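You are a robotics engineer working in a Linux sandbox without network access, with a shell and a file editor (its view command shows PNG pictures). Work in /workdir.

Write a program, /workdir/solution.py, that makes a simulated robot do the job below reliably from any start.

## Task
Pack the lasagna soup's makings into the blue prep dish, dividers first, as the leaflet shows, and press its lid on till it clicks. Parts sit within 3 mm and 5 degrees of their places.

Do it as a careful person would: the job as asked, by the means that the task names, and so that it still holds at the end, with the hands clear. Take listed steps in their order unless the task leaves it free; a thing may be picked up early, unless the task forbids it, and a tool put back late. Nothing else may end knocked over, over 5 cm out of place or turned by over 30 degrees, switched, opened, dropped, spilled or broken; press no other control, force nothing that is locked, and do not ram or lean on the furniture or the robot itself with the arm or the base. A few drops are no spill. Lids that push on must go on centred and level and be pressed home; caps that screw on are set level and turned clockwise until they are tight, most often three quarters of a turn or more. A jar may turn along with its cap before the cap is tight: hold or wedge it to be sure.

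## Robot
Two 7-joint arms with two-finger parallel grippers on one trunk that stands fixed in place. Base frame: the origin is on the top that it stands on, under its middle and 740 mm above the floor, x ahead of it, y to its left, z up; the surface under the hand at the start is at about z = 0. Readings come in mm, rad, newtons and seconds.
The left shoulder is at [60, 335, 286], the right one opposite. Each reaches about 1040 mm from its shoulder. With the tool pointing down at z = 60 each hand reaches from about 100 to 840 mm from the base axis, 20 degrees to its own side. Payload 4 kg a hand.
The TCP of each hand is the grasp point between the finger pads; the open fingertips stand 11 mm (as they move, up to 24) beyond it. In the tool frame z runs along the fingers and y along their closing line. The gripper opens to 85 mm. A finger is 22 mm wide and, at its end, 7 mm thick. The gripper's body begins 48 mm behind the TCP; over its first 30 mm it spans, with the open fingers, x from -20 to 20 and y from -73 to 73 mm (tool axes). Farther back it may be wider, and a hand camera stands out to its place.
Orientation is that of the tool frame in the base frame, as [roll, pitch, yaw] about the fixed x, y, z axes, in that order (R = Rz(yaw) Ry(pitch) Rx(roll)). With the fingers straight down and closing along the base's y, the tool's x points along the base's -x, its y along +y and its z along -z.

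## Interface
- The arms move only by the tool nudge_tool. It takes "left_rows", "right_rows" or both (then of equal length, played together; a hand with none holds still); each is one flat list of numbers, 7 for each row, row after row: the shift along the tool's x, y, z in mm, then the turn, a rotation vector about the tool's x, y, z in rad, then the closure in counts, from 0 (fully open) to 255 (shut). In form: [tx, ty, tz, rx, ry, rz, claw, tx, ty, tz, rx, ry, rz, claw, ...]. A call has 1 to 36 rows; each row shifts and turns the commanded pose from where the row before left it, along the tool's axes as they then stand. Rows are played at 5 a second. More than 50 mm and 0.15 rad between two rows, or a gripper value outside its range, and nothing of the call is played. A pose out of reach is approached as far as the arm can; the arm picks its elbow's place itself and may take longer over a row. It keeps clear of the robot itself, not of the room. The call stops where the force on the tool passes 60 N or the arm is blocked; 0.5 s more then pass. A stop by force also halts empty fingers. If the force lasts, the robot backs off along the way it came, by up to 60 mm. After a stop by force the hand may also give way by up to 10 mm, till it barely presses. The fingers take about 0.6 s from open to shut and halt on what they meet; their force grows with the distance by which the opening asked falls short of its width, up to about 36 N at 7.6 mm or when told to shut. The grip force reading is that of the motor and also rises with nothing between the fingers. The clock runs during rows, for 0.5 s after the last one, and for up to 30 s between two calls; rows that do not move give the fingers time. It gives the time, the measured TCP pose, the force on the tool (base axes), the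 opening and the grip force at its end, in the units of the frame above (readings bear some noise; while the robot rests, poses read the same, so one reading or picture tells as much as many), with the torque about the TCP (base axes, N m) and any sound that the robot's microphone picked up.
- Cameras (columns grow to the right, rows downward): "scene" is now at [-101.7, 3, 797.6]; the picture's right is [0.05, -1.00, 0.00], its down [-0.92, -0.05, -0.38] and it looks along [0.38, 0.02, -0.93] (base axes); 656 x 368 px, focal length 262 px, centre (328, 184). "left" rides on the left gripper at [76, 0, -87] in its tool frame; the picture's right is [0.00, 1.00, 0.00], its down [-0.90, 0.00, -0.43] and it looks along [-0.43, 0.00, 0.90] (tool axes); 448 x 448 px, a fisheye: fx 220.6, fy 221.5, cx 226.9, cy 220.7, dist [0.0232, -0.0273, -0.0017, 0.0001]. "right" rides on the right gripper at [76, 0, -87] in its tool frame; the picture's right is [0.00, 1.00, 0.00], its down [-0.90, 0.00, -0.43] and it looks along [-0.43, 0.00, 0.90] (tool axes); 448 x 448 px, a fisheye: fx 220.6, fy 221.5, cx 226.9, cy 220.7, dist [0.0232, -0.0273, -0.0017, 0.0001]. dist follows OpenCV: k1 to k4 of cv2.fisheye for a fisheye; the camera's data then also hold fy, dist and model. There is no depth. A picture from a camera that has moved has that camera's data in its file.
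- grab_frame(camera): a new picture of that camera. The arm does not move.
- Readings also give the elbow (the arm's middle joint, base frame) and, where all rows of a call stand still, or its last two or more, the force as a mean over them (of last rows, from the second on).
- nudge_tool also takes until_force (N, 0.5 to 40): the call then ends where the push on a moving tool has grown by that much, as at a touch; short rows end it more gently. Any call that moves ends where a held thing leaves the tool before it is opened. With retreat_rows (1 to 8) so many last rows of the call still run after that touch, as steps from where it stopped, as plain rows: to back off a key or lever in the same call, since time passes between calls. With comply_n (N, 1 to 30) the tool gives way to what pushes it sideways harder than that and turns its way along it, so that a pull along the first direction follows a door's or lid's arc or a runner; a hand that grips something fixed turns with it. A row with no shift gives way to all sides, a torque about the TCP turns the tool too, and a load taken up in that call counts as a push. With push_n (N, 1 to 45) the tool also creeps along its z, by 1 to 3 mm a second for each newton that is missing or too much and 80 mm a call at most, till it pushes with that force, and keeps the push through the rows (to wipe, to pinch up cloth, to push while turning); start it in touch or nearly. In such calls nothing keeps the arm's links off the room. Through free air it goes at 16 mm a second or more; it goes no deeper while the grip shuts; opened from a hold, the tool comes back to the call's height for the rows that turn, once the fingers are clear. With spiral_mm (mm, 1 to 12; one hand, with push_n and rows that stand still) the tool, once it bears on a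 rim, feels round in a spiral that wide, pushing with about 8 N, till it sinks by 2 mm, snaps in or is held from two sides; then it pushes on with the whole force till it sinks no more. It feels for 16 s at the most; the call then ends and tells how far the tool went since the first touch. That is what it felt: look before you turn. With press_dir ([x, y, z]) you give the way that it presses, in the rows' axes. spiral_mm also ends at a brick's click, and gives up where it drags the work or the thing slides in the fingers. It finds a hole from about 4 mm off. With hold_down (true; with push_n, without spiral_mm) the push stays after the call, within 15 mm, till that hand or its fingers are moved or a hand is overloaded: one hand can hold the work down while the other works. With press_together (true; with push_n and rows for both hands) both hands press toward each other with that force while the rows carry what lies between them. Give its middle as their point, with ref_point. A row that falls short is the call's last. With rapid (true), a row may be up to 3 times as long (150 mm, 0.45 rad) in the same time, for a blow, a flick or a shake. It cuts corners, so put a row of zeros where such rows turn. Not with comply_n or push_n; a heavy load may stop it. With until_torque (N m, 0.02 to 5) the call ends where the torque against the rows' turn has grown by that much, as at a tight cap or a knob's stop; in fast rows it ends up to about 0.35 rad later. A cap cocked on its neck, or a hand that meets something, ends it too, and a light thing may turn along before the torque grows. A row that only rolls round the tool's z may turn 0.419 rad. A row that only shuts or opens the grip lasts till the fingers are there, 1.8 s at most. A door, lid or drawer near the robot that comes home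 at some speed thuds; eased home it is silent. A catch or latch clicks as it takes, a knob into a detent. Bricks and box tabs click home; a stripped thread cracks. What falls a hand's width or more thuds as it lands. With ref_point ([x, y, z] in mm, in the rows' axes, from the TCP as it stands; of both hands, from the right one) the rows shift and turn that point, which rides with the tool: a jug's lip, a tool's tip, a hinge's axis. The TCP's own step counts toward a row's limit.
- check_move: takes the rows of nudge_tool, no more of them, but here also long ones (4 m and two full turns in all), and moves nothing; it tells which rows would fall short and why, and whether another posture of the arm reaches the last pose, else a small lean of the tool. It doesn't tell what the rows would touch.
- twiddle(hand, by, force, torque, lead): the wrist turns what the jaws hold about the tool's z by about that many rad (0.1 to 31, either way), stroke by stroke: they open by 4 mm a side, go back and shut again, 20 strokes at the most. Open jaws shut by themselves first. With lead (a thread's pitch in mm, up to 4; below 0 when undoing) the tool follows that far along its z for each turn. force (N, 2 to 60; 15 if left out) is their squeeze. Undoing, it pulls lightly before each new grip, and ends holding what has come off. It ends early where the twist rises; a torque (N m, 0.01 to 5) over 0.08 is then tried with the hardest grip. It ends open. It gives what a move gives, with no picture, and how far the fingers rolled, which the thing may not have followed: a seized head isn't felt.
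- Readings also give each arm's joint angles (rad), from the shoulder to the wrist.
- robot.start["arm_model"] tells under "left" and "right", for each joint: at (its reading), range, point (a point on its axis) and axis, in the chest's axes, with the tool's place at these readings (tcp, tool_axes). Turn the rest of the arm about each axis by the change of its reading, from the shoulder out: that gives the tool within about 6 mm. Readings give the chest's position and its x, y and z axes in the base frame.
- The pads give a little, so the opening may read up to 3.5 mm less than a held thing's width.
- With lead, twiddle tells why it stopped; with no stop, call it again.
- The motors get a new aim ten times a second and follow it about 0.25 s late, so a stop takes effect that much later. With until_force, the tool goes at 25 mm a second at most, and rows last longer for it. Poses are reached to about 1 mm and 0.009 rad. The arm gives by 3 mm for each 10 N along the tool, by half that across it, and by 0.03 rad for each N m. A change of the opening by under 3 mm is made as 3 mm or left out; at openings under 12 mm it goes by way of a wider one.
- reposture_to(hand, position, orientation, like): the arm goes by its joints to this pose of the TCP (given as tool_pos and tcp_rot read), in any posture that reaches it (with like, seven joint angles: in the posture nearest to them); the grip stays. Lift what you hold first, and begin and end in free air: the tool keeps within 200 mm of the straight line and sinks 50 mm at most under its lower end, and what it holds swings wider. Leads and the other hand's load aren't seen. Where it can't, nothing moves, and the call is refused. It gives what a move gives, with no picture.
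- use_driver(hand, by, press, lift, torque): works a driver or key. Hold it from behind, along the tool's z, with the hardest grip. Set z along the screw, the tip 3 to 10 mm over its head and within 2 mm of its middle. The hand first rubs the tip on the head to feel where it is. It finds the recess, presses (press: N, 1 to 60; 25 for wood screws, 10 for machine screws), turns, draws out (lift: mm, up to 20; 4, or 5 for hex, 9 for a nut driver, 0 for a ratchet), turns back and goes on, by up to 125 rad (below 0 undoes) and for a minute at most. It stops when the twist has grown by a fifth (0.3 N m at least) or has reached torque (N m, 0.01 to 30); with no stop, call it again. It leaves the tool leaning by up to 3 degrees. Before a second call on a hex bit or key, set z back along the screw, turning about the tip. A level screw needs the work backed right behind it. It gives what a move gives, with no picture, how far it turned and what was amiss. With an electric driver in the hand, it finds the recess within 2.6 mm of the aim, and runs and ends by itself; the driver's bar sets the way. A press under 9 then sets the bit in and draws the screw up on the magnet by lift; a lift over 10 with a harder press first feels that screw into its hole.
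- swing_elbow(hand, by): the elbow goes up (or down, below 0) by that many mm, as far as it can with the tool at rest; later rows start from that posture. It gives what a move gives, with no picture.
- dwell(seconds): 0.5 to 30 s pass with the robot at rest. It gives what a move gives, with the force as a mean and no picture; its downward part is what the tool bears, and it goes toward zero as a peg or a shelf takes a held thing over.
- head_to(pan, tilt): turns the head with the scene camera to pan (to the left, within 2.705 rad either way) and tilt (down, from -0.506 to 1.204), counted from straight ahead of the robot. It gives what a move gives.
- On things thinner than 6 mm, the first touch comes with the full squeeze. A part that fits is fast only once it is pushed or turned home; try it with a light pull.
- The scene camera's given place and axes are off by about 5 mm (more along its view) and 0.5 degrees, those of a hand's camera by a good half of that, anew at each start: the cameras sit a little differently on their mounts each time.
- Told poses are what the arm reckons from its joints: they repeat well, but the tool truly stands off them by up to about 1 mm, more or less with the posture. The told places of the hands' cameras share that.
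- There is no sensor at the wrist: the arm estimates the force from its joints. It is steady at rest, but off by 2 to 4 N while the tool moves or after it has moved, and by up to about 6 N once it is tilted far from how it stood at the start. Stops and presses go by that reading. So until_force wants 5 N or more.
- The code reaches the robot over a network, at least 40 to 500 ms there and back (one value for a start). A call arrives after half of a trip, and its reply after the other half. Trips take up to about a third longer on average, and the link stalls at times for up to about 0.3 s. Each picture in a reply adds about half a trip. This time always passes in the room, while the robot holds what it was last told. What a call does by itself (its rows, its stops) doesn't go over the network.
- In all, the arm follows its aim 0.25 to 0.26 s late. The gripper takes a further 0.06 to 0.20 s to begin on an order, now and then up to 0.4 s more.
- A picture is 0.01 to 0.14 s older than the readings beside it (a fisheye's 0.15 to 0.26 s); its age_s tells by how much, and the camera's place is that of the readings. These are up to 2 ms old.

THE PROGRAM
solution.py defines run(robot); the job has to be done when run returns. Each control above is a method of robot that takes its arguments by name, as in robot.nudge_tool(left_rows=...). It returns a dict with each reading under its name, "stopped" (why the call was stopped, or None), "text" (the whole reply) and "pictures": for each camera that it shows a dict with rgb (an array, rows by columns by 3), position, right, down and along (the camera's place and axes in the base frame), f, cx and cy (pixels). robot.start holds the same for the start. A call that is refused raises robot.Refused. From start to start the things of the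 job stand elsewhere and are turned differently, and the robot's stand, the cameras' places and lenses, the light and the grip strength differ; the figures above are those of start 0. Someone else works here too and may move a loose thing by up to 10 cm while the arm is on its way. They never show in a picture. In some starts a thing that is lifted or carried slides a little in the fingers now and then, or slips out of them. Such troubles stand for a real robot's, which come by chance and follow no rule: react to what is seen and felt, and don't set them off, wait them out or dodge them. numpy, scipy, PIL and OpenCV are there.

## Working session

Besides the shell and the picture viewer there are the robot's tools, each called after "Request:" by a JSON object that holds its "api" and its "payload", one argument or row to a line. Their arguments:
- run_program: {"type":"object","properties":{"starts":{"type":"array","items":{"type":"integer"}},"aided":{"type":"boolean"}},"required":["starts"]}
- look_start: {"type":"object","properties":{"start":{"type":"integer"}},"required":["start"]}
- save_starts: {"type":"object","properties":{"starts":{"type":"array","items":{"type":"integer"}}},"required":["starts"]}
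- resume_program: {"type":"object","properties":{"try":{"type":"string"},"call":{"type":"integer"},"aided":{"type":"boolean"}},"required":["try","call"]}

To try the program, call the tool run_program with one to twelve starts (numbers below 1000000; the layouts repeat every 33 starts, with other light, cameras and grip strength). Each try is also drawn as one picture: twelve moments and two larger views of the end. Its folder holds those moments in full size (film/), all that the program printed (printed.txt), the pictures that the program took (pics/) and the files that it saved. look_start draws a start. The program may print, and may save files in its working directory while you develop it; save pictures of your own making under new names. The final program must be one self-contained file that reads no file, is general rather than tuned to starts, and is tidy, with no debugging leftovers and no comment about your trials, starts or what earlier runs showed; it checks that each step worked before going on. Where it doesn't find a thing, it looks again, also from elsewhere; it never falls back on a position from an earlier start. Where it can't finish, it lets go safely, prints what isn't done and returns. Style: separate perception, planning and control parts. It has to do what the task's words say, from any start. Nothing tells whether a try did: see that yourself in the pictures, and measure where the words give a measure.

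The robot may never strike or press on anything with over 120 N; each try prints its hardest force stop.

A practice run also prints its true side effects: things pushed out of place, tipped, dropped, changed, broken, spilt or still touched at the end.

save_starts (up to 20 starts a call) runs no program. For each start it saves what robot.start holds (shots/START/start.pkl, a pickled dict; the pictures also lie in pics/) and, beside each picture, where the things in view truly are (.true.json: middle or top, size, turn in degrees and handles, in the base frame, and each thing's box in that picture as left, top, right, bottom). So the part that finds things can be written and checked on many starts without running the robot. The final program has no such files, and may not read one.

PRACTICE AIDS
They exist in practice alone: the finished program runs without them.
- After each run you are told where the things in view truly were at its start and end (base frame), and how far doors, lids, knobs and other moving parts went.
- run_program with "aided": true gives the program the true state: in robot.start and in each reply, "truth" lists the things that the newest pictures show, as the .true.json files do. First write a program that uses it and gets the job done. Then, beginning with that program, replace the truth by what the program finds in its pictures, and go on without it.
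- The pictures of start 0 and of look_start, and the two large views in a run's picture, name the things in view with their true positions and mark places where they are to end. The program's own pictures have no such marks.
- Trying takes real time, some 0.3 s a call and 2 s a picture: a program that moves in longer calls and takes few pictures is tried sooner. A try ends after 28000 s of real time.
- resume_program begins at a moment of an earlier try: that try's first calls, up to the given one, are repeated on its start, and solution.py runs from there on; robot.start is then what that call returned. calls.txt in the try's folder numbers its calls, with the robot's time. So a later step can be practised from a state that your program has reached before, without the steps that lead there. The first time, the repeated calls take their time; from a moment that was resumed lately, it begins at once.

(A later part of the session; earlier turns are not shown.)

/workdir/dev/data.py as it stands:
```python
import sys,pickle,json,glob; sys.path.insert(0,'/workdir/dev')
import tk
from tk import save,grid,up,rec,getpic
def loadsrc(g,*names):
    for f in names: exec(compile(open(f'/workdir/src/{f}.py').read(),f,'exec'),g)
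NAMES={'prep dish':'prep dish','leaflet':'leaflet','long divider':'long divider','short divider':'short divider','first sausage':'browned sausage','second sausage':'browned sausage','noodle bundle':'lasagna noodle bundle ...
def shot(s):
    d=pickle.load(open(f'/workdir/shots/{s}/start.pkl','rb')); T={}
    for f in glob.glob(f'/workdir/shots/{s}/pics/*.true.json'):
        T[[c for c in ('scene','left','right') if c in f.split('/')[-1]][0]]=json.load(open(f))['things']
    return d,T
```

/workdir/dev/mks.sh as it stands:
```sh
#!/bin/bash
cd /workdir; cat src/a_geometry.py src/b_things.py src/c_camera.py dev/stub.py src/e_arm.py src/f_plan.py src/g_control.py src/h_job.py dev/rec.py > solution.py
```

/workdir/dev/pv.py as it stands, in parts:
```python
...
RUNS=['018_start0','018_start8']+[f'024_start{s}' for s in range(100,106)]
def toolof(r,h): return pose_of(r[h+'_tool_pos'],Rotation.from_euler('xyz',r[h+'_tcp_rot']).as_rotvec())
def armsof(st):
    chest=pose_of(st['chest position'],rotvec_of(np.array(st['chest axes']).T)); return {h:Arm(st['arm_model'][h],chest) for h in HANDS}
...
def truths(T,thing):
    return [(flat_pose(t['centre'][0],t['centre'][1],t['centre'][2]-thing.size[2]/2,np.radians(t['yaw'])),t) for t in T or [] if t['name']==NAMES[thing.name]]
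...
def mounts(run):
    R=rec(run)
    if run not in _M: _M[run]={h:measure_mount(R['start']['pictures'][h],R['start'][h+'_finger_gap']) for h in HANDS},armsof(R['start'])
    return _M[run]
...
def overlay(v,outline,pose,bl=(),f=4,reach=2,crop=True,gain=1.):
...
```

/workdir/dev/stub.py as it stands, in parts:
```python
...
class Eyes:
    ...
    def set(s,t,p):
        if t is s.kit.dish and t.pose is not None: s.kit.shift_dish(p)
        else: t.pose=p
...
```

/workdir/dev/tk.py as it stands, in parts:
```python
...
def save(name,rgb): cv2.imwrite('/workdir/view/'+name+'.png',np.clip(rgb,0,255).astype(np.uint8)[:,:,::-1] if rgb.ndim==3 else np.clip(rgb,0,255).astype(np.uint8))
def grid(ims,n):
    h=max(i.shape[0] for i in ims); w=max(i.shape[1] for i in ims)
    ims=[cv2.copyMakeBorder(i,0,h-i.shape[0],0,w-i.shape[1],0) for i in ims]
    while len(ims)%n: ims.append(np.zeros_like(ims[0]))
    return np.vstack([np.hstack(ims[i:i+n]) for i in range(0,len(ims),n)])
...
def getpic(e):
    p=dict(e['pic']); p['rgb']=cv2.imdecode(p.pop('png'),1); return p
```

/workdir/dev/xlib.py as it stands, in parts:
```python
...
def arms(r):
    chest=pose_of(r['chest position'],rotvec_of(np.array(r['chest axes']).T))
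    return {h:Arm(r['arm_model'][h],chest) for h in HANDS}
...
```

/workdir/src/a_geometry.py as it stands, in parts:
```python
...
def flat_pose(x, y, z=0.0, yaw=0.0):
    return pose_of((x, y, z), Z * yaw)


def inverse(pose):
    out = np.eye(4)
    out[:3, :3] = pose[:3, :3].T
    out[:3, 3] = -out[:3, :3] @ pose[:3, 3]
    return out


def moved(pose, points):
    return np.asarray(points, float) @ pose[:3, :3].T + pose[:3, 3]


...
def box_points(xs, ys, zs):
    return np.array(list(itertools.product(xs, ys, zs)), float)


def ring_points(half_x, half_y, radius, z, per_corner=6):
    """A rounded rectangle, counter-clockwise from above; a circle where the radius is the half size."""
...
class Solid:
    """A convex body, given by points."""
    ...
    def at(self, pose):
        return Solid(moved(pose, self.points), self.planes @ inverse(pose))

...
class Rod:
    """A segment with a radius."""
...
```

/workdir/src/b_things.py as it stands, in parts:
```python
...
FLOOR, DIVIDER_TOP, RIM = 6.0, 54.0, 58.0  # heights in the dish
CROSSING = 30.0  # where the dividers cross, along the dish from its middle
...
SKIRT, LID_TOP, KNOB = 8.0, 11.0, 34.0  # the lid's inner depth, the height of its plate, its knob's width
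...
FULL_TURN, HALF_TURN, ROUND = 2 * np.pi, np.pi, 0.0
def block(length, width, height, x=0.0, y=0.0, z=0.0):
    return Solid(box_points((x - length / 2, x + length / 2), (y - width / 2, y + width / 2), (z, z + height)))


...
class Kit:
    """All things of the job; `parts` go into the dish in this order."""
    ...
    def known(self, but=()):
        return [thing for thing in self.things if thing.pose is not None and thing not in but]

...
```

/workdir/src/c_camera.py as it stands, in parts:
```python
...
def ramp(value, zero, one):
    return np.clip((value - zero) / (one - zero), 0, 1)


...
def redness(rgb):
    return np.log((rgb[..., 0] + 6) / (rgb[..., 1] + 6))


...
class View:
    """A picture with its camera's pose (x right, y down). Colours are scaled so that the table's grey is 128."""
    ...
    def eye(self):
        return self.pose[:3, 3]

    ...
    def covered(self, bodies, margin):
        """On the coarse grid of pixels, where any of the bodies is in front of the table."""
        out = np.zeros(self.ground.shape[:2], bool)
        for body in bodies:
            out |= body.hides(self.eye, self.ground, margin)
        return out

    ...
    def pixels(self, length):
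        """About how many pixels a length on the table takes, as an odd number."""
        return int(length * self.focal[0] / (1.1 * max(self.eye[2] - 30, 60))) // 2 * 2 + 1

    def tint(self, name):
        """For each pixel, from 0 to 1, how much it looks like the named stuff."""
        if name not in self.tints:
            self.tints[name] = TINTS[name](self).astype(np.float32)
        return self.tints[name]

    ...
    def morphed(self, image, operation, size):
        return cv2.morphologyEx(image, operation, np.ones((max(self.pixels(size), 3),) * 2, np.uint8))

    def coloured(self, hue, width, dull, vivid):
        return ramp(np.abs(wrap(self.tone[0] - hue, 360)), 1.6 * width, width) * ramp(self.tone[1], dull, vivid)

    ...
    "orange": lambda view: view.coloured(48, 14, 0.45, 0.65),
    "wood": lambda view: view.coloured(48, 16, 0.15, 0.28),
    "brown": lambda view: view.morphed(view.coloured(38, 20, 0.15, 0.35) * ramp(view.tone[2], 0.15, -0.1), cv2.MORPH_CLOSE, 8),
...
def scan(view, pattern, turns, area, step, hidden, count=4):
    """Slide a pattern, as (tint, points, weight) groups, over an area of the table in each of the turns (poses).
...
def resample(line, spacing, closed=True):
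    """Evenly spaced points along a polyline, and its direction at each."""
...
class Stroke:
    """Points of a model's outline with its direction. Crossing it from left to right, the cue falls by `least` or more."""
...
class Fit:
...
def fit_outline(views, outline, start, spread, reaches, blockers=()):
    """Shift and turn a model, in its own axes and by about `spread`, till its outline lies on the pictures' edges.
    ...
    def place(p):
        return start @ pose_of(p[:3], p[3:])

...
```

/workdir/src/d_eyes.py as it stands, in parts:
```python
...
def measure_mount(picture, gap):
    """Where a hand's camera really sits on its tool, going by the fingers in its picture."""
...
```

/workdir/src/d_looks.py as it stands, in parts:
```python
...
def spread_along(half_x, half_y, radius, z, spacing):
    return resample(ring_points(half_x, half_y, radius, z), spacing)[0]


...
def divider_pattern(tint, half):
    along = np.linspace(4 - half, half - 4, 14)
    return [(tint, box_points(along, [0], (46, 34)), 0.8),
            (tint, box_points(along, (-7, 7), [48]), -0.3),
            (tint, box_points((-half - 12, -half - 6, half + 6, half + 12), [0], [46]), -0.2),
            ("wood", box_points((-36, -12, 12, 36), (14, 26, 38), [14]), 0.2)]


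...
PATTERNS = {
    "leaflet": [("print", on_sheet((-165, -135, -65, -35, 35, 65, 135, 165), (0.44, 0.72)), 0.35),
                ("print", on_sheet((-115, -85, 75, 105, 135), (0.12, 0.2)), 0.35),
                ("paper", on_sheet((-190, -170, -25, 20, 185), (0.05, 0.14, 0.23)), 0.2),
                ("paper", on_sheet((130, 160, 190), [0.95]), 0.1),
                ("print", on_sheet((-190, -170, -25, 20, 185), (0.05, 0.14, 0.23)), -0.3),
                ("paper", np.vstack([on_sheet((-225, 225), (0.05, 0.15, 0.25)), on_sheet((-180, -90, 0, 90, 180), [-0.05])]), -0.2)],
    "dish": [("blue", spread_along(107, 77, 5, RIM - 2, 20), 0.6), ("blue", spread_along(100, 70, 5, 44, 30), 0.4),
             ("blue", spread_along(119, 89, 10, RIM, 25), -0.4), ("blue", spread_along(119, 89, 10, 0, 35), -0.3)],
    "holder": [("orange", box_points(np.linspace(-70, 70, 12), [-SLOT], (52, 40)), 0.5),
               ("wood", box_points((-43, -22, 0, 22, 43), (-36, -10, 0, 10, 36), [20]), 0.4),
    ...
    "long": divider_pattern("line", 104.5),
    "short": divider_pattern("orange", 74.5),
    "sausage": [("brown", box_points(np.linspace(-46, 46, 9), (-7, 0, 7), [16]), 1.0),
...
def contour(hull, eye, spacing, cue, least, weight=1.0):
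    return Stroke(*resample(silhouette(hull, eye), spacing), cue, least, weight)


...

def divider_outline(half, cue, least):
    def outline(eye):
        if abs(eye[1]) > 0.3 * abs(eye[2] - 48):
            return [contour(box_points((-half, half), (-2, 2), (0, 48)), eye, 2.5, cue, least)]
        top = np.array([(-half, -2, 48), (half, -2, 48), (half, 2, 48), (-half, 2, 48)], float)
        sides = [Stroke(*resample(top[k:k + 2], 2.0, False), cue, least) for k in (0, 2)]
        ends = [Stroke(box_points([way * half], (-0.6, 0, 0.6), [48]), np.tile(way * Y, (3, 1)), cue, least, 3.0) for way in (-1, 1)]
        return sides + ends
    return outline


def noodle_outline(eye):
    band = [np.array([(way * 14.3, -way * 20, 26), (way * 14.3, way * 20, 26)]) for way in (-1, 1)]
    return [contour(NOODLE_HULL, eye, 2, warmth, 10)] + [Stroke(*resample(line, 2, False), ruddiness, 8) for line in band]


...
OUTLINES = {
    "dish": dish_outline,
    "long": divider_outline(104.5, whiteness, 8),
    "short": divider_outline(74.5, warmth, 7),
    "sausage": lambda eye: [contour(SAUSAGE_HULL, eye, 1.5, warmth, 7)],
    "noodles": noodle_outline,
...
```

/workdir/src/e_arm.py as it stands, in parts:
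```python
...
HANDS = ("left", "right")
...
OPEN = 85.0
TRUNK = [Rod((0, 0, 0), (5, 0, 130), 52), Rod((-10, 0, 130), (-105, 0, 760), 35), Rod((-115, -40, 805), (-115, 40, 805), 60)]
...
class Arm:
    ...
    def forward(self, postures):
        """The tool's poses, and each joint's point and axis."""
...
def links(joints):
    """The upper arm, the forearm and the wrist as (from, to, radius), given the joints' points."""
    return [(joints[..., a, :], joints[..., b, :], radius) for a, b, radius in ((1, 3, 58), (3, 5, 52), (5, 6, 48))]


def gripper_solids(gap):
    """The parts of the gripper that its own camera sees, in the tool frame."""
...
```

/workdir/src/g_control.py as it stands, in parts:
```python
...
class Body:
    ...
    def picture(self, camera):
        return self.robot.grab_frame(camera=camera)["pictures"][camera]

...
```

View /workdir/view/a.png

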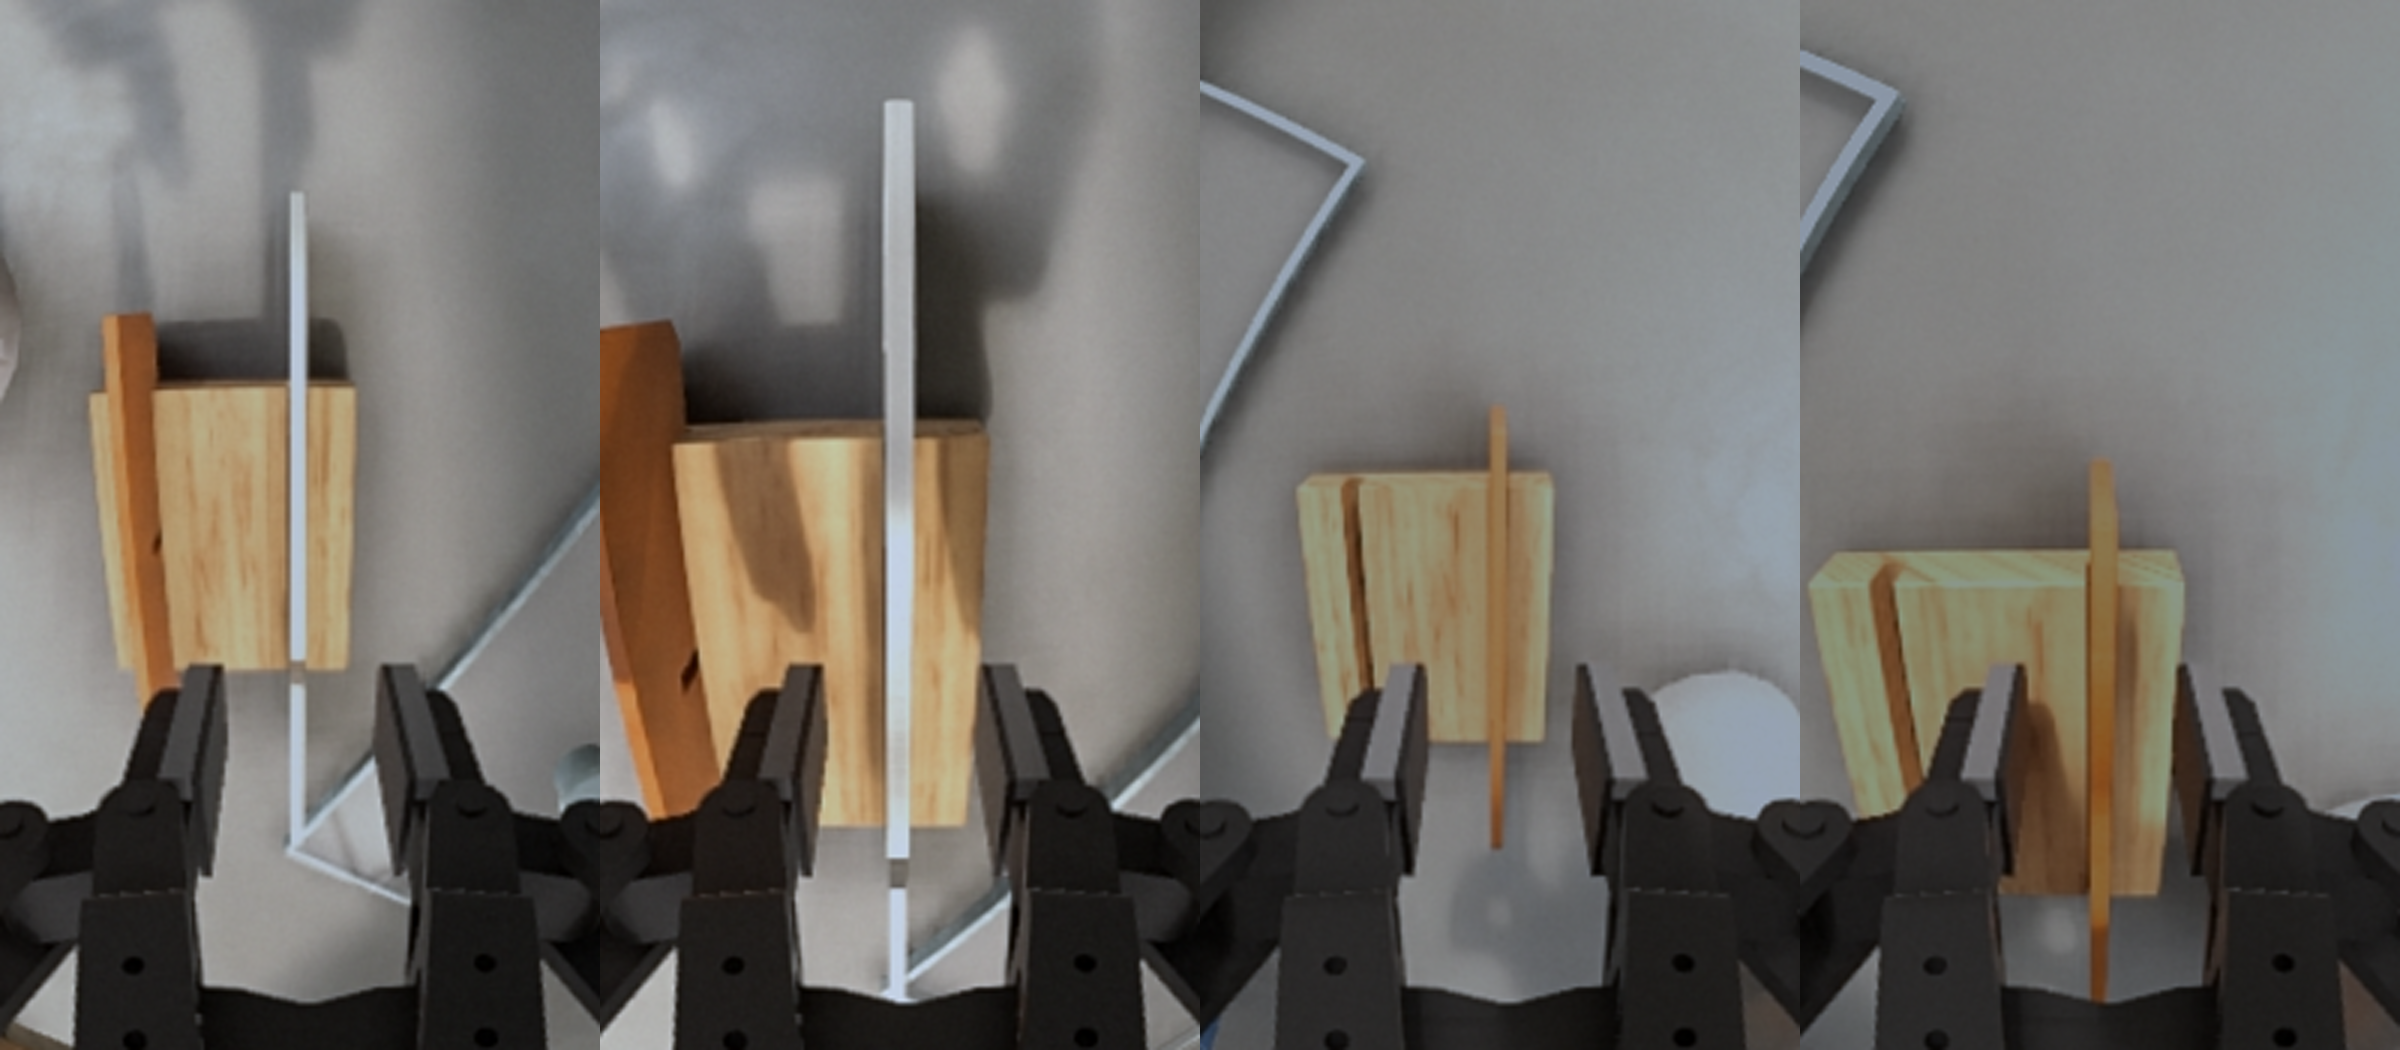

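```bash
cd /workdir; python - <<'E'
s=open('src/d_looks.py').read()
a=s.index("def divider_outline"); b=s.index("def noodle_outline")
s=s[:a]+'''def divider_outline(half, cue, least, notch=None):
    def across(x, z, way):
        return Stroke(box_points([x], (-0.5, 0, 0.5), [z]), np.tile(way * Y, (3, 1)), cue, least, 3.0)

    def outline(eye):
        if abs(eye[1]) > 0.3 * (eye[2] - 48):
            return [contour(box_points((-half, half), (-2, 2), (0, 48)), eye, 2.5, cue, least)]
        sides = [Stroke(*resample(np.array([(-half, -2, 48), (half, -2, 48)]) * [way, way, 1], 2.0, False), cue, least)
                 for way in (-1, 1)]
        ends = [across(way * half, 0 if way * eye[0] > half and abs(eye[1]) < 4 else 48, way) for way in (-1, 1)]
        return sides + ends + ([across(notch - way * 2.5, 48, way) for way in (-1, 1)] if notch else [])
    return outline


'''+s[b:]
s=s.replace("divider_outline(104.5, whiteness, 8)","divider_outline(104.5, whiteness, 8, CROSSING)")
s=s.replace("divider_outline(74.5, warmth, 7)","divider_outline(74.5, ruddiness, 3)") if 0 else s
s=s.replace('divider_pattern("orange", 74.5)','divider_pattern("stripe", 74.5)')
s=s.replace('''    "holder": [("orange", box''','''    "holder": [("stripe", box''')
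open('src/d_looks.py','w').write(s)
s=open('src/c_camera.py').read()
s=s.replace('''    "wood": lambda''','''    "stripe": lambda view: np.maximum(view.tint("orange"), view.coloured(46, 16, 0.2, 0.35) * ramp(
        view.morphed(redness(cv2.blur(view.rgb, (3, 3))), cv2.MORPH_TOPHAT, 16), 0.04, 0.12)),
    "wood": lambda''')
s=s.replace('''view.coloured(48, 16, 0.15, 0.28)''','''view.coloured(52, 18, 0.15, 0.28)''')
open('src/c_camera.py','w').write(s)
E
cat >> src/d_eyes.py <<'E'


LIKELY = {"leaflet": 0.5, "dish": 0.4, "holder": 0.5, "long": 0.45, "short": 0.5, "sausage": 0.5,
          "noodles": 0.5, "onion": 0.58, "spinach": 0.5, "lid": 0.4}  # the least score of a pattern that is there
LID_EDGES = [block(229, 4, SKIRT, y=y) for y in (-82.5, 82.5)] + [block(4, 169, SKIRT, x=x) for x in (-112.5, 112.5)]


def around(pose, reach):
    return pose[:2, 3] + np.array([[-reach], [reach]])


def dip(profile, places, at):
    """How far a profile lies under its surroundings near a place."""
    lows = ndimage.uniform_filter1d(profile, 3)[np.abs(places - at) <= 3.5]
    sides = [np.median(profile[np.abs(places - at - way * 9) <= 4]) for way in (-1, 1)]
    return min(sides) - lows.min()


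class Eyes:
    """Takes pictures and keeps the poses of the things up to date."""

    def __init__(self, body, kit, pictures):
        self.body, self.kit = body, kit
        self.mounts = {hand: measure_mount(pictures[hand], body.gap(hand)) for hand in HANDS}
        self.first_views = [self.view(camera, pictures[camera]) for camera in ("scene", *HANDS)]

    def look(self, camera):
        return self.view(camera, self.body.picture(camera))

    def view(self, camera, picture):
        parts = list(TRUNK[:1] if camera == "scene" else TRUNK)
        for hand, arm in self.body.arms.items():
            tool, joints = self.body.tool(hand), arm.forward(self.body.posture(hand))[1][0]
            parts += [arm.pedestal, *(Rod(*link) for link in links(joints)[:2 if hand == camera else 3])]
            if hand == camera:
                parts += [solid.at(tool) for solid in gripper_solids(min(self.body.gap(hand), OPEN))]
            else:
                parts += [Rod(joints[6], moved(tool, -70 * Z), 50), Solid(box_points((-25, 105), (-70, 70), (-170, -20))).at(tool)]
        if camera == "scene":
            return View(picture, None, parts)
        return View(picture, self.body.tool(camera) @ self.mounts[camera], parts, self.body.tool(camera))

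    def blockers(self, thing, view, load=None):
        """The bodies that may hide a thing."""
        kit, bodies = self.kit, []
        for near in kit.known([thing, kit.holder, kit.lid]):
            if not (load and load.part is near) and not (near.packed and thing is kit.dish) and (near.packed or near.shape != thing.shape):
                bodies += near.bodies()
        if load and load.part is not thing:
            held = self.body.tool(load.hand) @ inverse(load.grip)
            bodies += [solid.at(held) for solid in (LID_EDGES if load.part is kit.lid else load.part.solids)]
        return bodies

    def candidates(self, thing, view, area, load=None):
        """Poses in an area at which a thing seems to stand, the likeliest first."""
        step = 8 if thing is self.kit.leaflet else 4 if np.ptp(area, axis=0).max() > 400 else 2.5
        period = FULL_TURN if thing.shape == "short" else HALF_TURN if thing is self.kit.dish else thing.period
        count = max(int(period * max(thing.size) / step / 3.2), 1)
        turns = [flat_pose(0, 0, thing.rest, period * k / count) for k in range(count)]
        return scan(view, PATTERNS[thing.shape], turns, area, step, view.covered(self.blockers(thing, view, load), 0.0))

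    def fit(self, thing, view, guess, blockers=(), loose=4.0):
        """The thing's outline, fitted level and at about the height of the guess."""
        turn = 3 * loose / max(thing.size) if thing.period else 0
        reach = np.clip(1.2 * view.pixels(loose), 3, 10)
        return fit_outline([view], OUTLINES[thing.shape], guess, (loose, loose, 1.5, 0, 0, turn), (reach, reach * 0.7, 3, 2), blockers)
E
cat > dev/s9.py <<'E'
from pv import *
class B:
    def __init__(s,run): R=rec(run); s.arms=armsof(R['start']); s.readings=R['start']
    def tool(s,h): return toolof(s.readings,h)
    def posture(s,h): return np.array(s.readings[h+'_joint angles'])
    def gap(s,h): return s.readings[h+'_finger_gap']
from types import SimpleNamespace as NS
def states(kinds,shapes=None,runs=RUNS):
    for run in runs:
        R=rec(run); b=B(run); kit=Kit(); eyes=Eyes(b,kit,R['start']['pictures']); by={t.name:t for t in kit.things}; done=set()
        for e in R['events']:
            t=by[e['name']]
            if e['kind'] not in kinds or (shapes and t.shape not in shapes) or (e['pic'],t.name) in done: continue
            done.add((e['pic'],t.name)); p=R['pics'][e['pic']]; b.readings=p['readings']
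            for n,(pose,packed) in p['kit'].items(): by[n].pose,by[n].packed=pose,packed
            load=p['load'] and NS(part=by[p['load'][0]],hand=p['load'][1],grip=p['load'][2])
            yield run,e,p,eyes,kit,t,eyes.view(p['camera'],getpic(p)),load
if __name__=='__main__':
    E={}
    for run,e,p,eyes,kit,t,v,load in states(['follow'],sys.argv[1:]):
        tr=truths(p['truth'],t)
        if not tr: continue
        t0=time.time(); c=eyes.candidates(t,v,around(e['guess'],130),load); dt=time.time()-t0
        def err(q): return min(np.linalg.norm((q-x)[:2,3]) for x,_ in tr)
        good=[x for x in c if err(x[1])<10]; bad=[x for x in c if err(x[1])>35]
        if not good: print('MISS',run,e['pic'],t.name,[(round(s,2),round(err(q))) for s,q in c]); continue
        f=eyes.fit(t,v,good[0][1],eyes.blockers(t,v,load))
        if err(f.pose)>2.5 or f.support<.6: print('off',run,e['pic'],t.name,round(err(good[0][1]),1),round(err(f.pose),1),round(f.support,2),round(f.seen,2))
        fb=eyes.fit(t,v,bad[0][1],eyes.blockers(t,v,load)) if bad else None
        E.setdefault(t.shape+('+'+load.part.shape if load else ''),[]).append([good[0][0],bad[0][0] if bad else 0,err(good[0][1]),err(f.pose),f.support,f.seen,fb.support if fb else 0,dt])
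    for k,a in E.items(): a=np.array(a); print(k,len(a),'min',a.min(0),'max',a.max(0))
E
cd dev; python s9.py
```

```text
MISS 018_start0 42 prep dish [(0.21, 149), (0.21, 11), (0.19, 168), (0.18, 13)]
off 018_start0 43 prep dish 2.5 3.0 0.97 0.82
MISS 018_start8 42 prep dish [(0.24, 160), (0.24, 11), (0.22, 49), (0.18, 53)]
off 018_start8 43 prep dish 1.5 3.1 0.79 0.81
off 024_start100 12 prep dish 3.5 4.1 0.89 0.56
off 024_start100 13 prep dish 2.5 4.4 0.87 0.53
off 024_start100 14 prep dish 4.3 4.2 0.89 0.57
off 024_start100 16 prep dish 3.5 5.1 0.89 0.56
off 024_start100 17 prep dish 2.5 3.4 0.8 0.54
MISS 024_start100 18 short divider [(0.4, 370), (0.4, 396), (0.4, 382), (0.26, 337)]
off 024_start101 8 short divider 5.6 7.2 0.99 1.0
off 024_start101 10 prep dish 0.0 4.4 0.85 0.57
MISS 024_start101 17 prep dish [(0.41, 15), (0.4, 12), (0.39, 85), (0.37, 45)]
MISS 024_start101 43 prep dish [(0.43, 10), (0.42, 12), (0.37, 83), (0.36, 45)]
MISS 024_start102 20 prep dish [(0.56, 11), (0.35, 51), (0.33, 52), (0.33, 85)]
MISS 024_start102 21 prep dish [(0.53, 13), (0.33, 41), (0.32, 53), (0.3, 46)]
MISS 024_start102 29 prep dish [(0.47, 13), (0.32, 41), (0.3, 55), (0.29, 46)]
MISS 024_start102 30 prep dish [(0.45, 16), (0.31, 45), (0.3, 43), (0.3, 57)]
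off 024_start102 33 prep dish 5.0 4.3 0.74 0.38
MISS 024_start102 38 prep dish [(0.55, 11), (0.34, 51), (0.33, 52), (0.33, 88)]
MISS 024_start102 39 prep dish [(0.45, 16), (0.31, 45), (0.3, 44), (0.29, 57)]
MISS 024_start102 46 prep dish [(0.46, 10), (0.37, 51), (0.32, 48), (0.28, 43)]
MISS 024_start102 47 prep dish [(0.46, 13), (0.32, 41), (0.3, 55), (0.3, 46)]
MISS 024_start102 48 prep dish [(0.44, 16), (0.31, 41), (0.3, 47), (0.29, 57)]
MISS 024_start102 55 prep dish [(0.45, 10), (0.35, 51), (0.31, 43), (0.31, 52)]
MISS 024_start102 56 prep dish [(0.56, 10), (0.34, 48), (0.34, 53), (0.33, 85)]
MISS 024_start102 57 prep dish [(0.52, 13), (0.33, 48), (0.32, 51), (0.31, 46)]
MISS 024_start102 65 prep dish [(0.56, 11), (0.34, 50), (0.34, 85), (0.33, 49)]
off 024_start103 19 prep dish 0.0 6.1 0.84 0.56
off 024_start103 33 prep dish 2.5 2.8 0.93 0.49
off 024_start103 34 prep dish 3.5 2.7 0.91 0.55
MISS 024_start103 37 prep dish [(0.48, 16), (0.34, 57), (0.28, 40), (0.27, 62)]
MISS 024_start103 38 prep dish [(0.44, 18), (0.31, 60), (0.25, 65), (0.24, 103)]
MISS 024_start103 39 prep dish [(0.39, 20), (0.27, 57), (0.25, 105), (0.25, 83)]
MISS 024_start103 40 first sausage [(0.18, 276), (0.18, 273), (0.18, 229), (0.16, 234)]
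MISS 024_start104 5 long divider [(0.43, 229), (0.42, 214), (0.38, 294), (0.38, 291)]
off 024_start105 19 prep dish 2.5 2.7 0.98 0.56
off 024_start105 20 prep dish 2.5 2.6 0.98 0.53
off 024_start105 21 prep dish 2.5 2.9 0.97 0.75
MISS 024_start105 26 prep dish [(0.48, 12), (0.42, 48), (0.35, 48), (0.3, 87)]
MISS 024_start105 27 prep dish [(0.47, 12), (0.4, 49), (0.33, 48), (0.3, 65)]
MISS 024_start105 28 prep dish [(0.48, 10), (0.37, 53), (0.31, 94), (0.29, 48)]
MISS 024_start105 29 prep dish [(0.49, 15), (0.34, 49), (0.3, 91), (0.29, 119)]
MISS 024_start105 30 prep dish [(0.45, 20), (0.32, 49), (0.27, 99), (0.27, 118)]
MISS 024_start105 35 prep dish [(0.46, 11), (0.42, 42), (0.39, 67), (0.36, 89)]
off 024_start105 36 prep dish 3.5 2.7 1.0 0.49
off 024_start105 38 prep dish 2.5 3.0 0.98 0.51
MISS 024_start105 39 prep dish [(0.33, 34), (0.32, 10), (0.3, 32), (0.3, 128)]
off 024_start105 40 prep dish 3.5 3.8 0.9 0.47
MISS 024_start105 46 prep dish [(0.47, 12), (0.4, 46), (0.34, 43), (0.3, 84)]
MISS 024_start105 47 prep dish [(0.47, 12), (0.39, 51), (0.32, 45), (0.3, 128)]
MISS 024_start105 48 prep dish [(0.47, 10), (0.35, 53), (0.3, 42), (0.3, 124)]
MISS 024_start105 49 prep dish [(0.56, 13), (0.38, 53), (0.33, 116), (0.33, 48)]
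off 024_start105 50 prep dish 5.0 2.8 0.88 0.62
MISS 024_start105 51 first sausage [(0.18, 288), (0.17, 300), (0.16, 278), (0.16, 294)]
dish 35 min [0.43 0.25 0.   0.05 0.79 0.75 0.21 0.09] max [0.73 0.48 5.59 3.08 1.   1.   0.7  0.13]
long 10 min [0.86 0.34 0.   0.08 0.89 0.93 0.12 0.14] max [0.98 0.53 2.5  1.12 0.93 1.   0.65 0.16]
dish+long 27 min [0.47 0.36 0.   0.27 0.97 0.62 0.44 0.11] max [0.55 0.43 8.06 1.94 1.   0.73 0.74 0.12]
short 8 min [0.82 0.35 0.   0.79 0.7  1.   0.34 0.11] max [0.96 0.49 5.59 7.21 1.   1.   0.93 0.14]
dish+short 18 min [0.53 0.38 0.   0.64 0.8  0.53 0.44 0.1 ] max [0.64 0.45 5.59 6.09 1.   0.91 0.74 0.12]
sausage 24 min [0.91 0.   0.   0.18 0.99 0.81 0.   0.06] max [1.   0.48 5.41 2.01 1.   1.   0.3  0.08]
dish+sausage 91 min [0.29 0.3  0.   0.19 0.74 0.38 0.04 0.1 ] max [0.58 0.46 7.91 4.32 1.   0.76 0.8  0.13]
noodles 2 min [1.   0.   3.54 0.25 0.91 1.   0.   0.07] max [1.   0.42 3.54 0.43 1.   1.   0.24 0.07]
dish+noodles 4 min [0.42 0.34 2.5  0.6  0.86 0.35 0.41 0.1 ] max [0.52 0.42 5.   1.77 0.97 0.46 0.5  0.12]
onion 2 min [0.8  0.14 2.5  0.33 0.89 1.   0.01 0.07] max [0.93 0.3  2.5  0.34 0.99 1.   0.06 0.07]
dish+onion 4 min [0.54 0.35 0.   0.92 0.9  0.6  0.39 0.09] max [0.67 0.44 2.5  1.42 0.93 0.73 0.71 0.11]
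spinach 2 min [0.87 0.14 2.5  0.5  0.93 1.   0.   0.05] max [0.97 0.16 2.5  0.92 0.94 1.   0.1  0.06]
dish+spinach 4 min [0.5  0.37 2.5  0.7  0.93 0.61 0.39 0.09] max [0.6  0.39 2.5  0.88 0.96 0.72 0.64 0.1 ]
lid 2 min [0.83 0.36 0.   0.65 1.   0.82 0.19 0.14] max [0.85 0.5  0.   0.8  1.   0.82 0.43 0.16]
dish+lid 2 min [0.33 0.25 0.   0.49 0.86 0.74 0.06 0.1 ] max [0.35 0.26 2.5  0.7  0.99 0.74 0.55 0.1 ]
```

```bash
cd /workdir; python - <<'E'
s=open('src/d_looks.py').read()
a=s.index('    "dish": [("blue"'); b=s.index('    "holder": [')
s=s[:a]+'''    "dish": [("blue", spread_along(106, 76, 5, RIM - 2, 18), 0.8), ("blue", spread_along(104, 74, 5, 10, 35), 0.2),
             ("blue", spread_along(117, 87, 10, RIM, 18), -0.8)],
'''+s[b:]
open('src/d_looks.py','w').write(s)
E
cd dev; python s9.py dish | cut -c1-150 | tail -32; cat > s7.py <<'E'
from s9 import *
ims=[]
want={('024_start100',13),('024_start101',10),('024_start103',19),('024_start102',33),('024_start101',8),('018_start8',43)}
for run,e,p,eyes,kit,t,v,load in states(['follow']):
    if (run,e['pic']) in want:
        tr,tt=truths(p['truth'],t)[0]; bl=eyes.blockers(t,v,load); f=eyes.fit(t,v,tr,bl); print(run,e['pic'],(inverse(tr)@f.pose)[:3,3],f.support,f.spread,tt['tilt'])
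        ims.append(overlay(v,OUTLINES[t.shape],tr,bl,2,6,False))
save('a',grid([i[:720,100:800] for i in ims],3))
E
python s7.py
```

```text
MISS 024_start102 55 prep dish [(0.47, 10), (0.33, 44), (0.29, 51), (0.29, 65)]
MISS 024_start102 56 prep dish [(0.55, 10), (0.32, 44), (0.31, 60), (0.31, 38)]
MISS 024_start102 57 prep dish [(0.53, 15), (0.34, 60), (0.34, 48), (0.29, 30)]
MISS 024_start102 65 prep dish [(0.56, 10), (0.34, 48), (0.31, 38), (0.31, 60)]
MISS 024_start103 29 prep dish [(0.46, 20), (0.45, 83), (0.44, 20), (0.42, 58)]
off 024_start103 33 prep dish 2.5 2.8 0.93 0.49
off 024_start103 34 prep dish 3.5 2.7 0.91 0.55
MISS 024_start103 37 prep dish [(0.45, 13), (0.32, 45), (0.3, 45), (0.3, 118)]
off 024_start103 38 prep dish 2.5 3.2 0.94 0.42
off 024_start103 39 prep dish 0.0 3.1 0.93 0.45
off 024_start105 19 prep dish 0.0 2.7 0.98 0.56
off 024_start105 20 prep dish 0.0 2.6 0.98 0.53
off 024_start105 21 prep dish 3.5 2.9 0.97 0.75
MISS 024_start105 27 prep dish [(0.48, 10), (0.36, 50), (0.35, 17), (0.34, 51)]
MISS 024_start105 28 prep dish [(0.46, 12), (0.33, 21), (0.31, 53), (0.31, 39)]
off 024_start105 30 prep dish 3.5 2.6 0.92 0.61
off 024_start105 36 prep dish 3.5 2.6 1.0 0.5
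off 024_start105 38 prep dish 2.5 3.0 0.98 0.51
off 024_start105 39 prep dish 2.5 5.0 1.0 0.48
off 024_start105 40 prep dish 2.5 4.0 0.9 0.47
MISS 024_start105 47 prep dish [(0.49, 10), (0.35, 51), (0.34, 43), (0.32, 72)]
MISS 024_start105 48 prep dish [(0.47, 12), (0.33, 17), (0.31, 55), (0.3, 44)]
MISS 024_start105 49 prep dish [(0.51, 12), (0.33, 67), (0.33, 55), (0.32, 89)]
off 024_start105 50 prep dish 5.0 2.9 0.89 0.62
dish 35 min [0.6  0.32 0.   0.06 0.82 0.75 0.21 0.07] max [1.   0.6  3.54 3.23 1.   1.   0.71 0.12]
dish+long 27 min [0.68 0.49 0.   0.27 0.97 0.62 0.44 0.1 ] max [0.79 0.57 3.16 1.92 1.   0.73 0.66 0.15]
dish+short 18 min [0.65 0.44 0.   0.64 0.8  0.53 0.5  0.1 ] max [0.94 0.51 2.69 5.09 1.   0.91 0.74 0.12]
dish+sausage 101 min [0.34 0.28 0.   0.13 0.83 0.39 0.16 0.09] max [0.74 0.53 9.01 5.04 1.   0.76 0.95 0.11]
dish+noodles 4 min [0.5  0.37 2.5  0.61 0.86 0.35 0.39 0.09] max [0.52 0.4  2.5  1.75 0.98 0.46 0.5  0.1 ]
dish+onion 4 min [0.65 0.44 0.   0.91 0.9  0.6  0.38 0.1 ] max [0.72 0.5  2.5  1.42 0.93 0.73 0.47 0.1 ]
dish+spinach 4 min [0.62 0.41 0.   0.7  0.93 0.61 0.39 0.07] max [0.73 0.49 2.5  0.88 0.96 0.72 0.66 0.09]
dish+lid 4 min [0.2  0.19 0.   0.46 0.69 0.64 0.48 0.08] max [0.46 0.31 3.54 2.77 0.99 0.74 0.53 0.1 ]
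018_start8 43 [-1.58 -2.64  4.79] 0.7860696517412935 [0.12 0.13 0.18 0.   0.   0.  ] 0
024_start100 13 [ 1.51 -2.32 -1.4 ] 0.7884267631103075 [0.16 0.78 0.19 0.   0.   0.  ] 0
024_start101 8 [ 0.93  0.57 -0.87] 1.0 [0.33 0.08 0.64 0.   0.   0.  ] 0
024_start101 10 [ 0.24  1.45 -0.17] 0.867572156196944 [0.14 0.35 0.21 0.   0.   0.  ] 0
024_start102 33 [ 2.18 -0.77 -0.38] 0.8160377358490567 [0.43 0.37 0.38 0.   0.   0.  ] 0
024_start103 19 [ 0.33 -1.57 -0.75] 0.8603839441535777 [0.14 0.33 0.19 0.   0.   0.  ] 0
```

View /workdir/view/a.png

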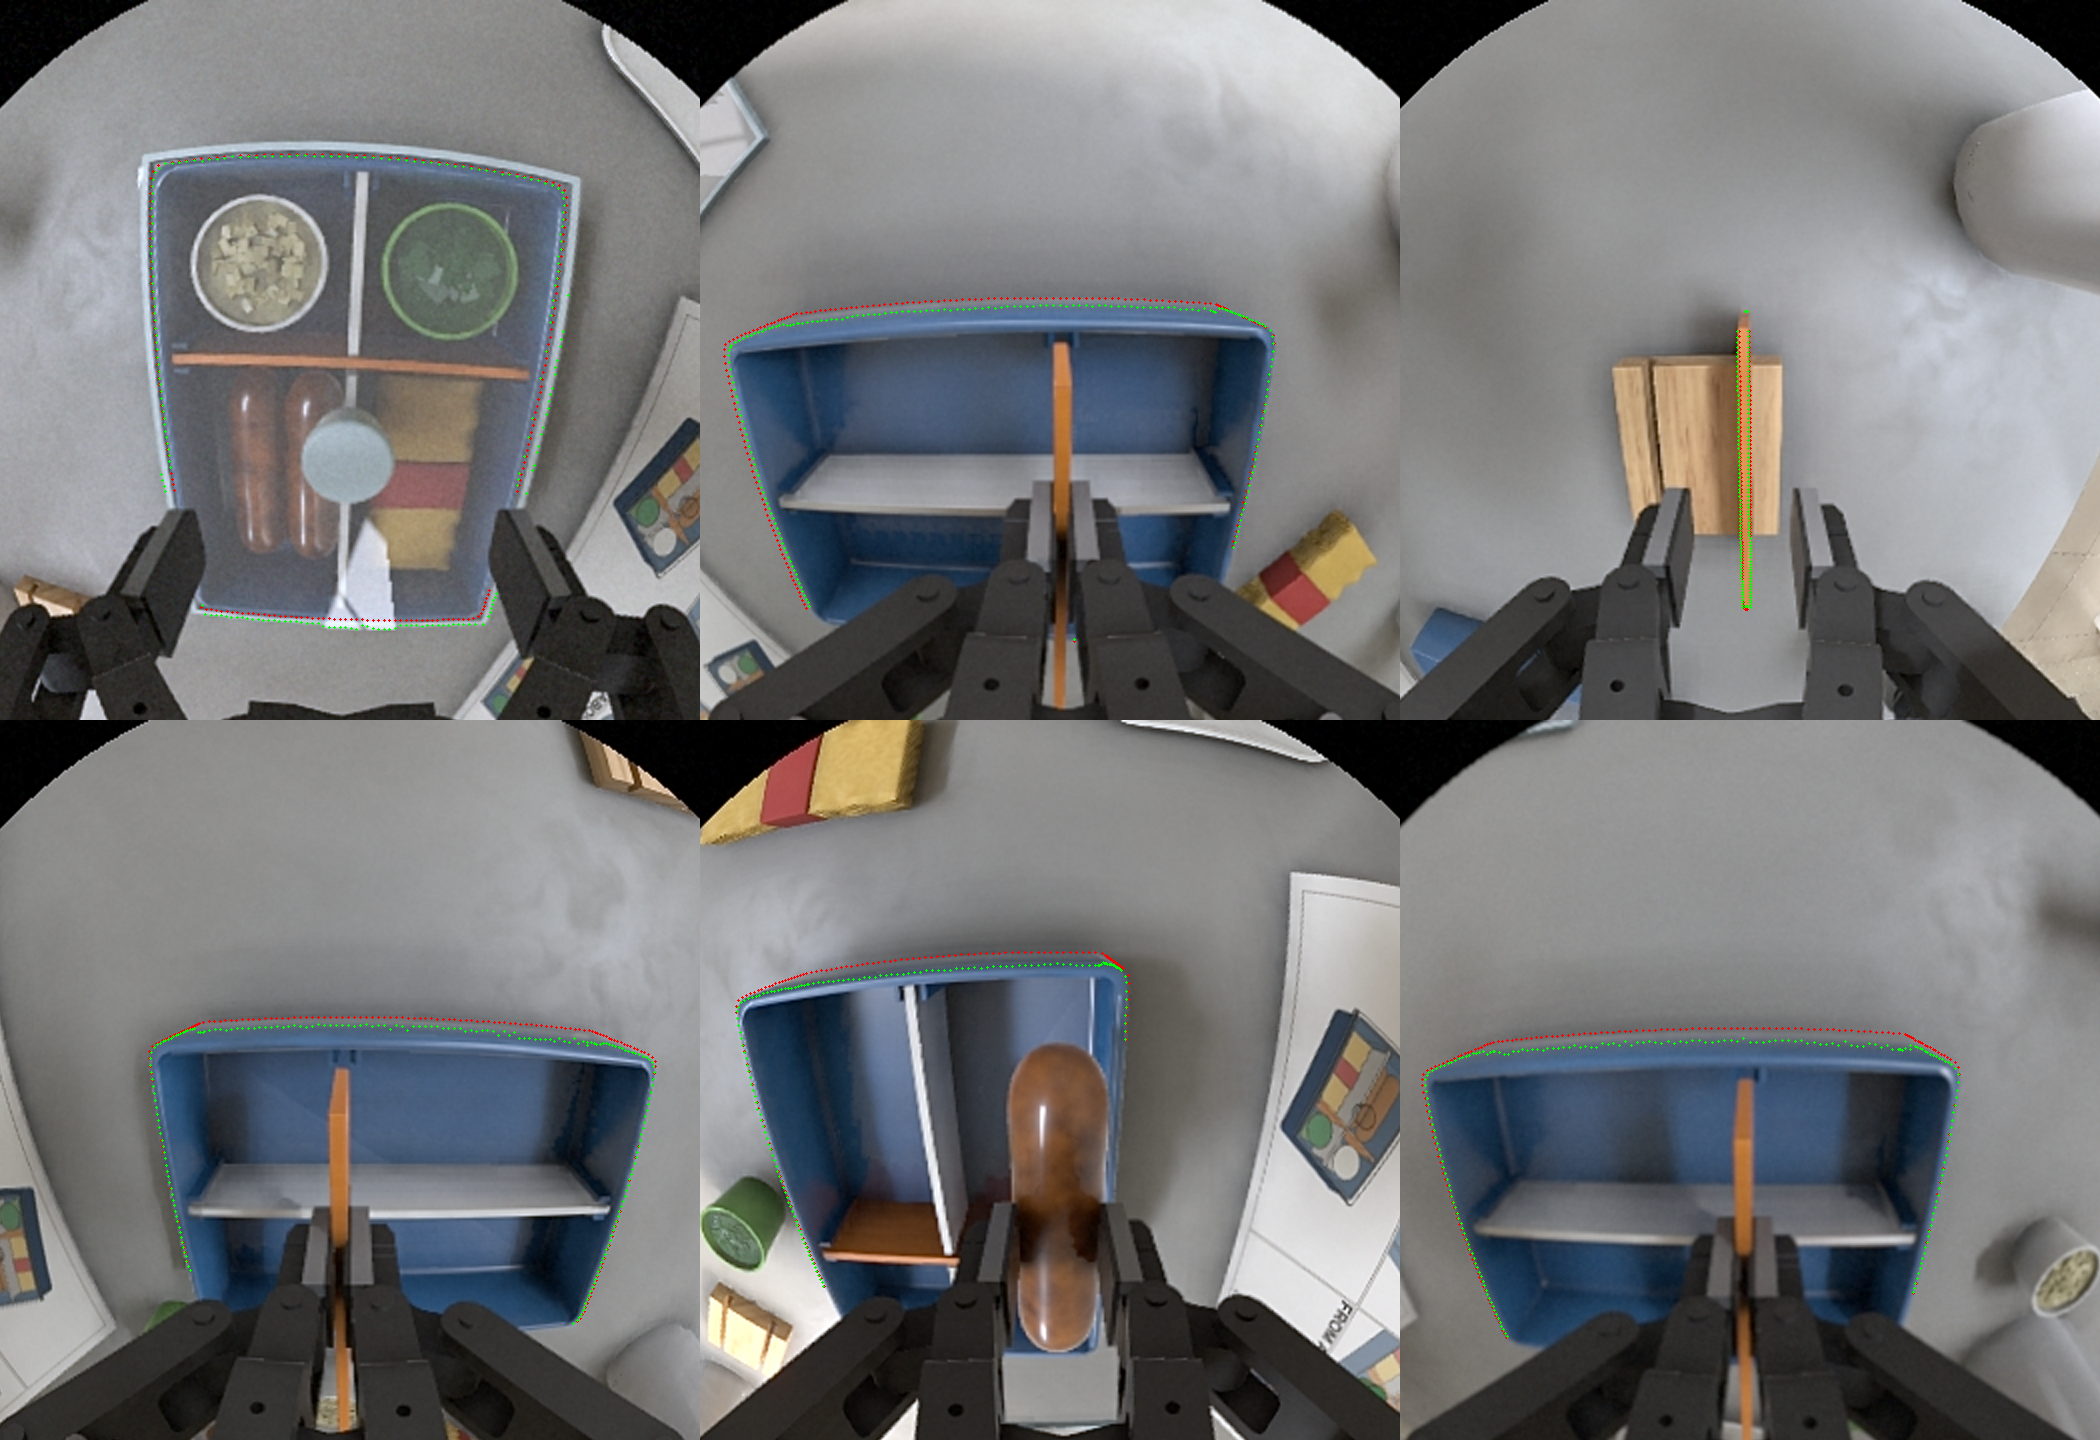

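```bash
cd /workdir/dev; cat > s8.py <<'E'
from s9 import *
C=[]
for run,e,p,eyes,kit,t,v,load in states(['follow'],['dish']):
    tr=truths(p['truth'],t)
    if tr and not kit.lid.packed and not(load and load.part.shape=='lid'):
        eye=moved(inverse(tr[0][0]),v.eye)
        if eye[0]<-112 or abs(eye[1])>88: C.append((v,tr[0][0],eyes.blockers(t,v,load),eye))
C=C[::3]; print(len(C),np.array([c[3] for c in C]).round(0).tolist())
top=DISH_HULL[24:]
for name,foot in [(f'inset{d}',ring_points(110-d,80-d,6,0)) for d in (0,2,3,4,5)]+[(f'round{r}',np.vstack([ring_points(110-d,80-d,max(7-d,1),r-r*np.sin(a)) for a in np.linspace(0,1.57,4) for d in [r-r*np.cos(a)]])) for r in (4,6,8)]:
    H=np.vstack([foot,top]); r=[]
    for v,tr,bl,_ in C:
        f=fit_outline([v],lambda eye:[contour(H,eye,3,blueness,6)],tr,(4,4,1.5,0,0,.05),(6,4,3,2),bl); d=v.tool[:3,:3].T@(f.pose-tr)[:3,3]; r.append([f.support,*d])
    print(name,np.mean(r,0),np.std(r,0))
E
python s8.py
```

```text
35 [[-116.0, 55.0, 223.0], [-116.0, 23.0, 223.0], [-117.0, -39.0, 223.0], [12.0, 94.0, 223.0], [-113.0, 53.0, 221.0], [-112.0, 21.0, 221.0], [-135.0, -36.0, 223.0], [13.0, -90.0, 222.0], [28.0, 105.0, 223.0], [29.0, 106.0, 200.0], [26.0, -108.0, 223.0], [29.0, 104.0, 222.0], [-126.0, 53.0, 213.0], [-153.0, 52.0, 161.0], [-171.0, 53.0, 154.0], [-144.0, 52.0, 172.0], [-166.0, 54.0, 137.0], [-136.0, 52.0, 205.0], [-160.0, 52.0, 177.0], [-126.0, 53.0, 214.0], [-153.0, 53.0, 161.0], [-171.0, 53.0, 124.0], [-146.0, 53.0, 196.0], [-167.0, 53.0, 165.0], [-136.0, 52.0, 182.0], [-160.0, 53.0, 176.0], [33.0, 110.0, 222.0], [-131.0, 57.0, 214.0], [-158.0, 55.0, 161.0], [-175.0, 56.0, 123.0], [33.0, -106.0, 220.0], [-146.0, 52.0, 172.0], [-167.0, 52.0, 138.0], [-138.0, 52.0, 182.0], [-161.0, 52.0, 149.0]]
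inset0 [ 0.81 -2.32  0.06  0.95] [0.1  1.69 0.68 0.65]
inset2 [ 0.77 -0.73  0.16  0.44] [0.11 1.58 0.65 0.81]
inset3 [ 0.78 -0.51  0.22  0.27] [0.13 2.04 0.65 0.99]
inset4 [ 0.79 -0.4   0.18  0.19] [0.13 2.01 0.63 1.09]
inset5 [0.79 0.02 0.17 0.  ] [0.14 2.27 0.61 1.29]
round4 [ 0.79 -1.84  0.11  0.7 ] [0.1  1.69 0.67 0.65]
round6 [ 0.78 -1.65  0.13  0.62] [0.11 1.7  0.68 0.74]
round8 [ 0.77 -1.57  0.15  0.56] [0.12 1.83 0.7  0.91]
```

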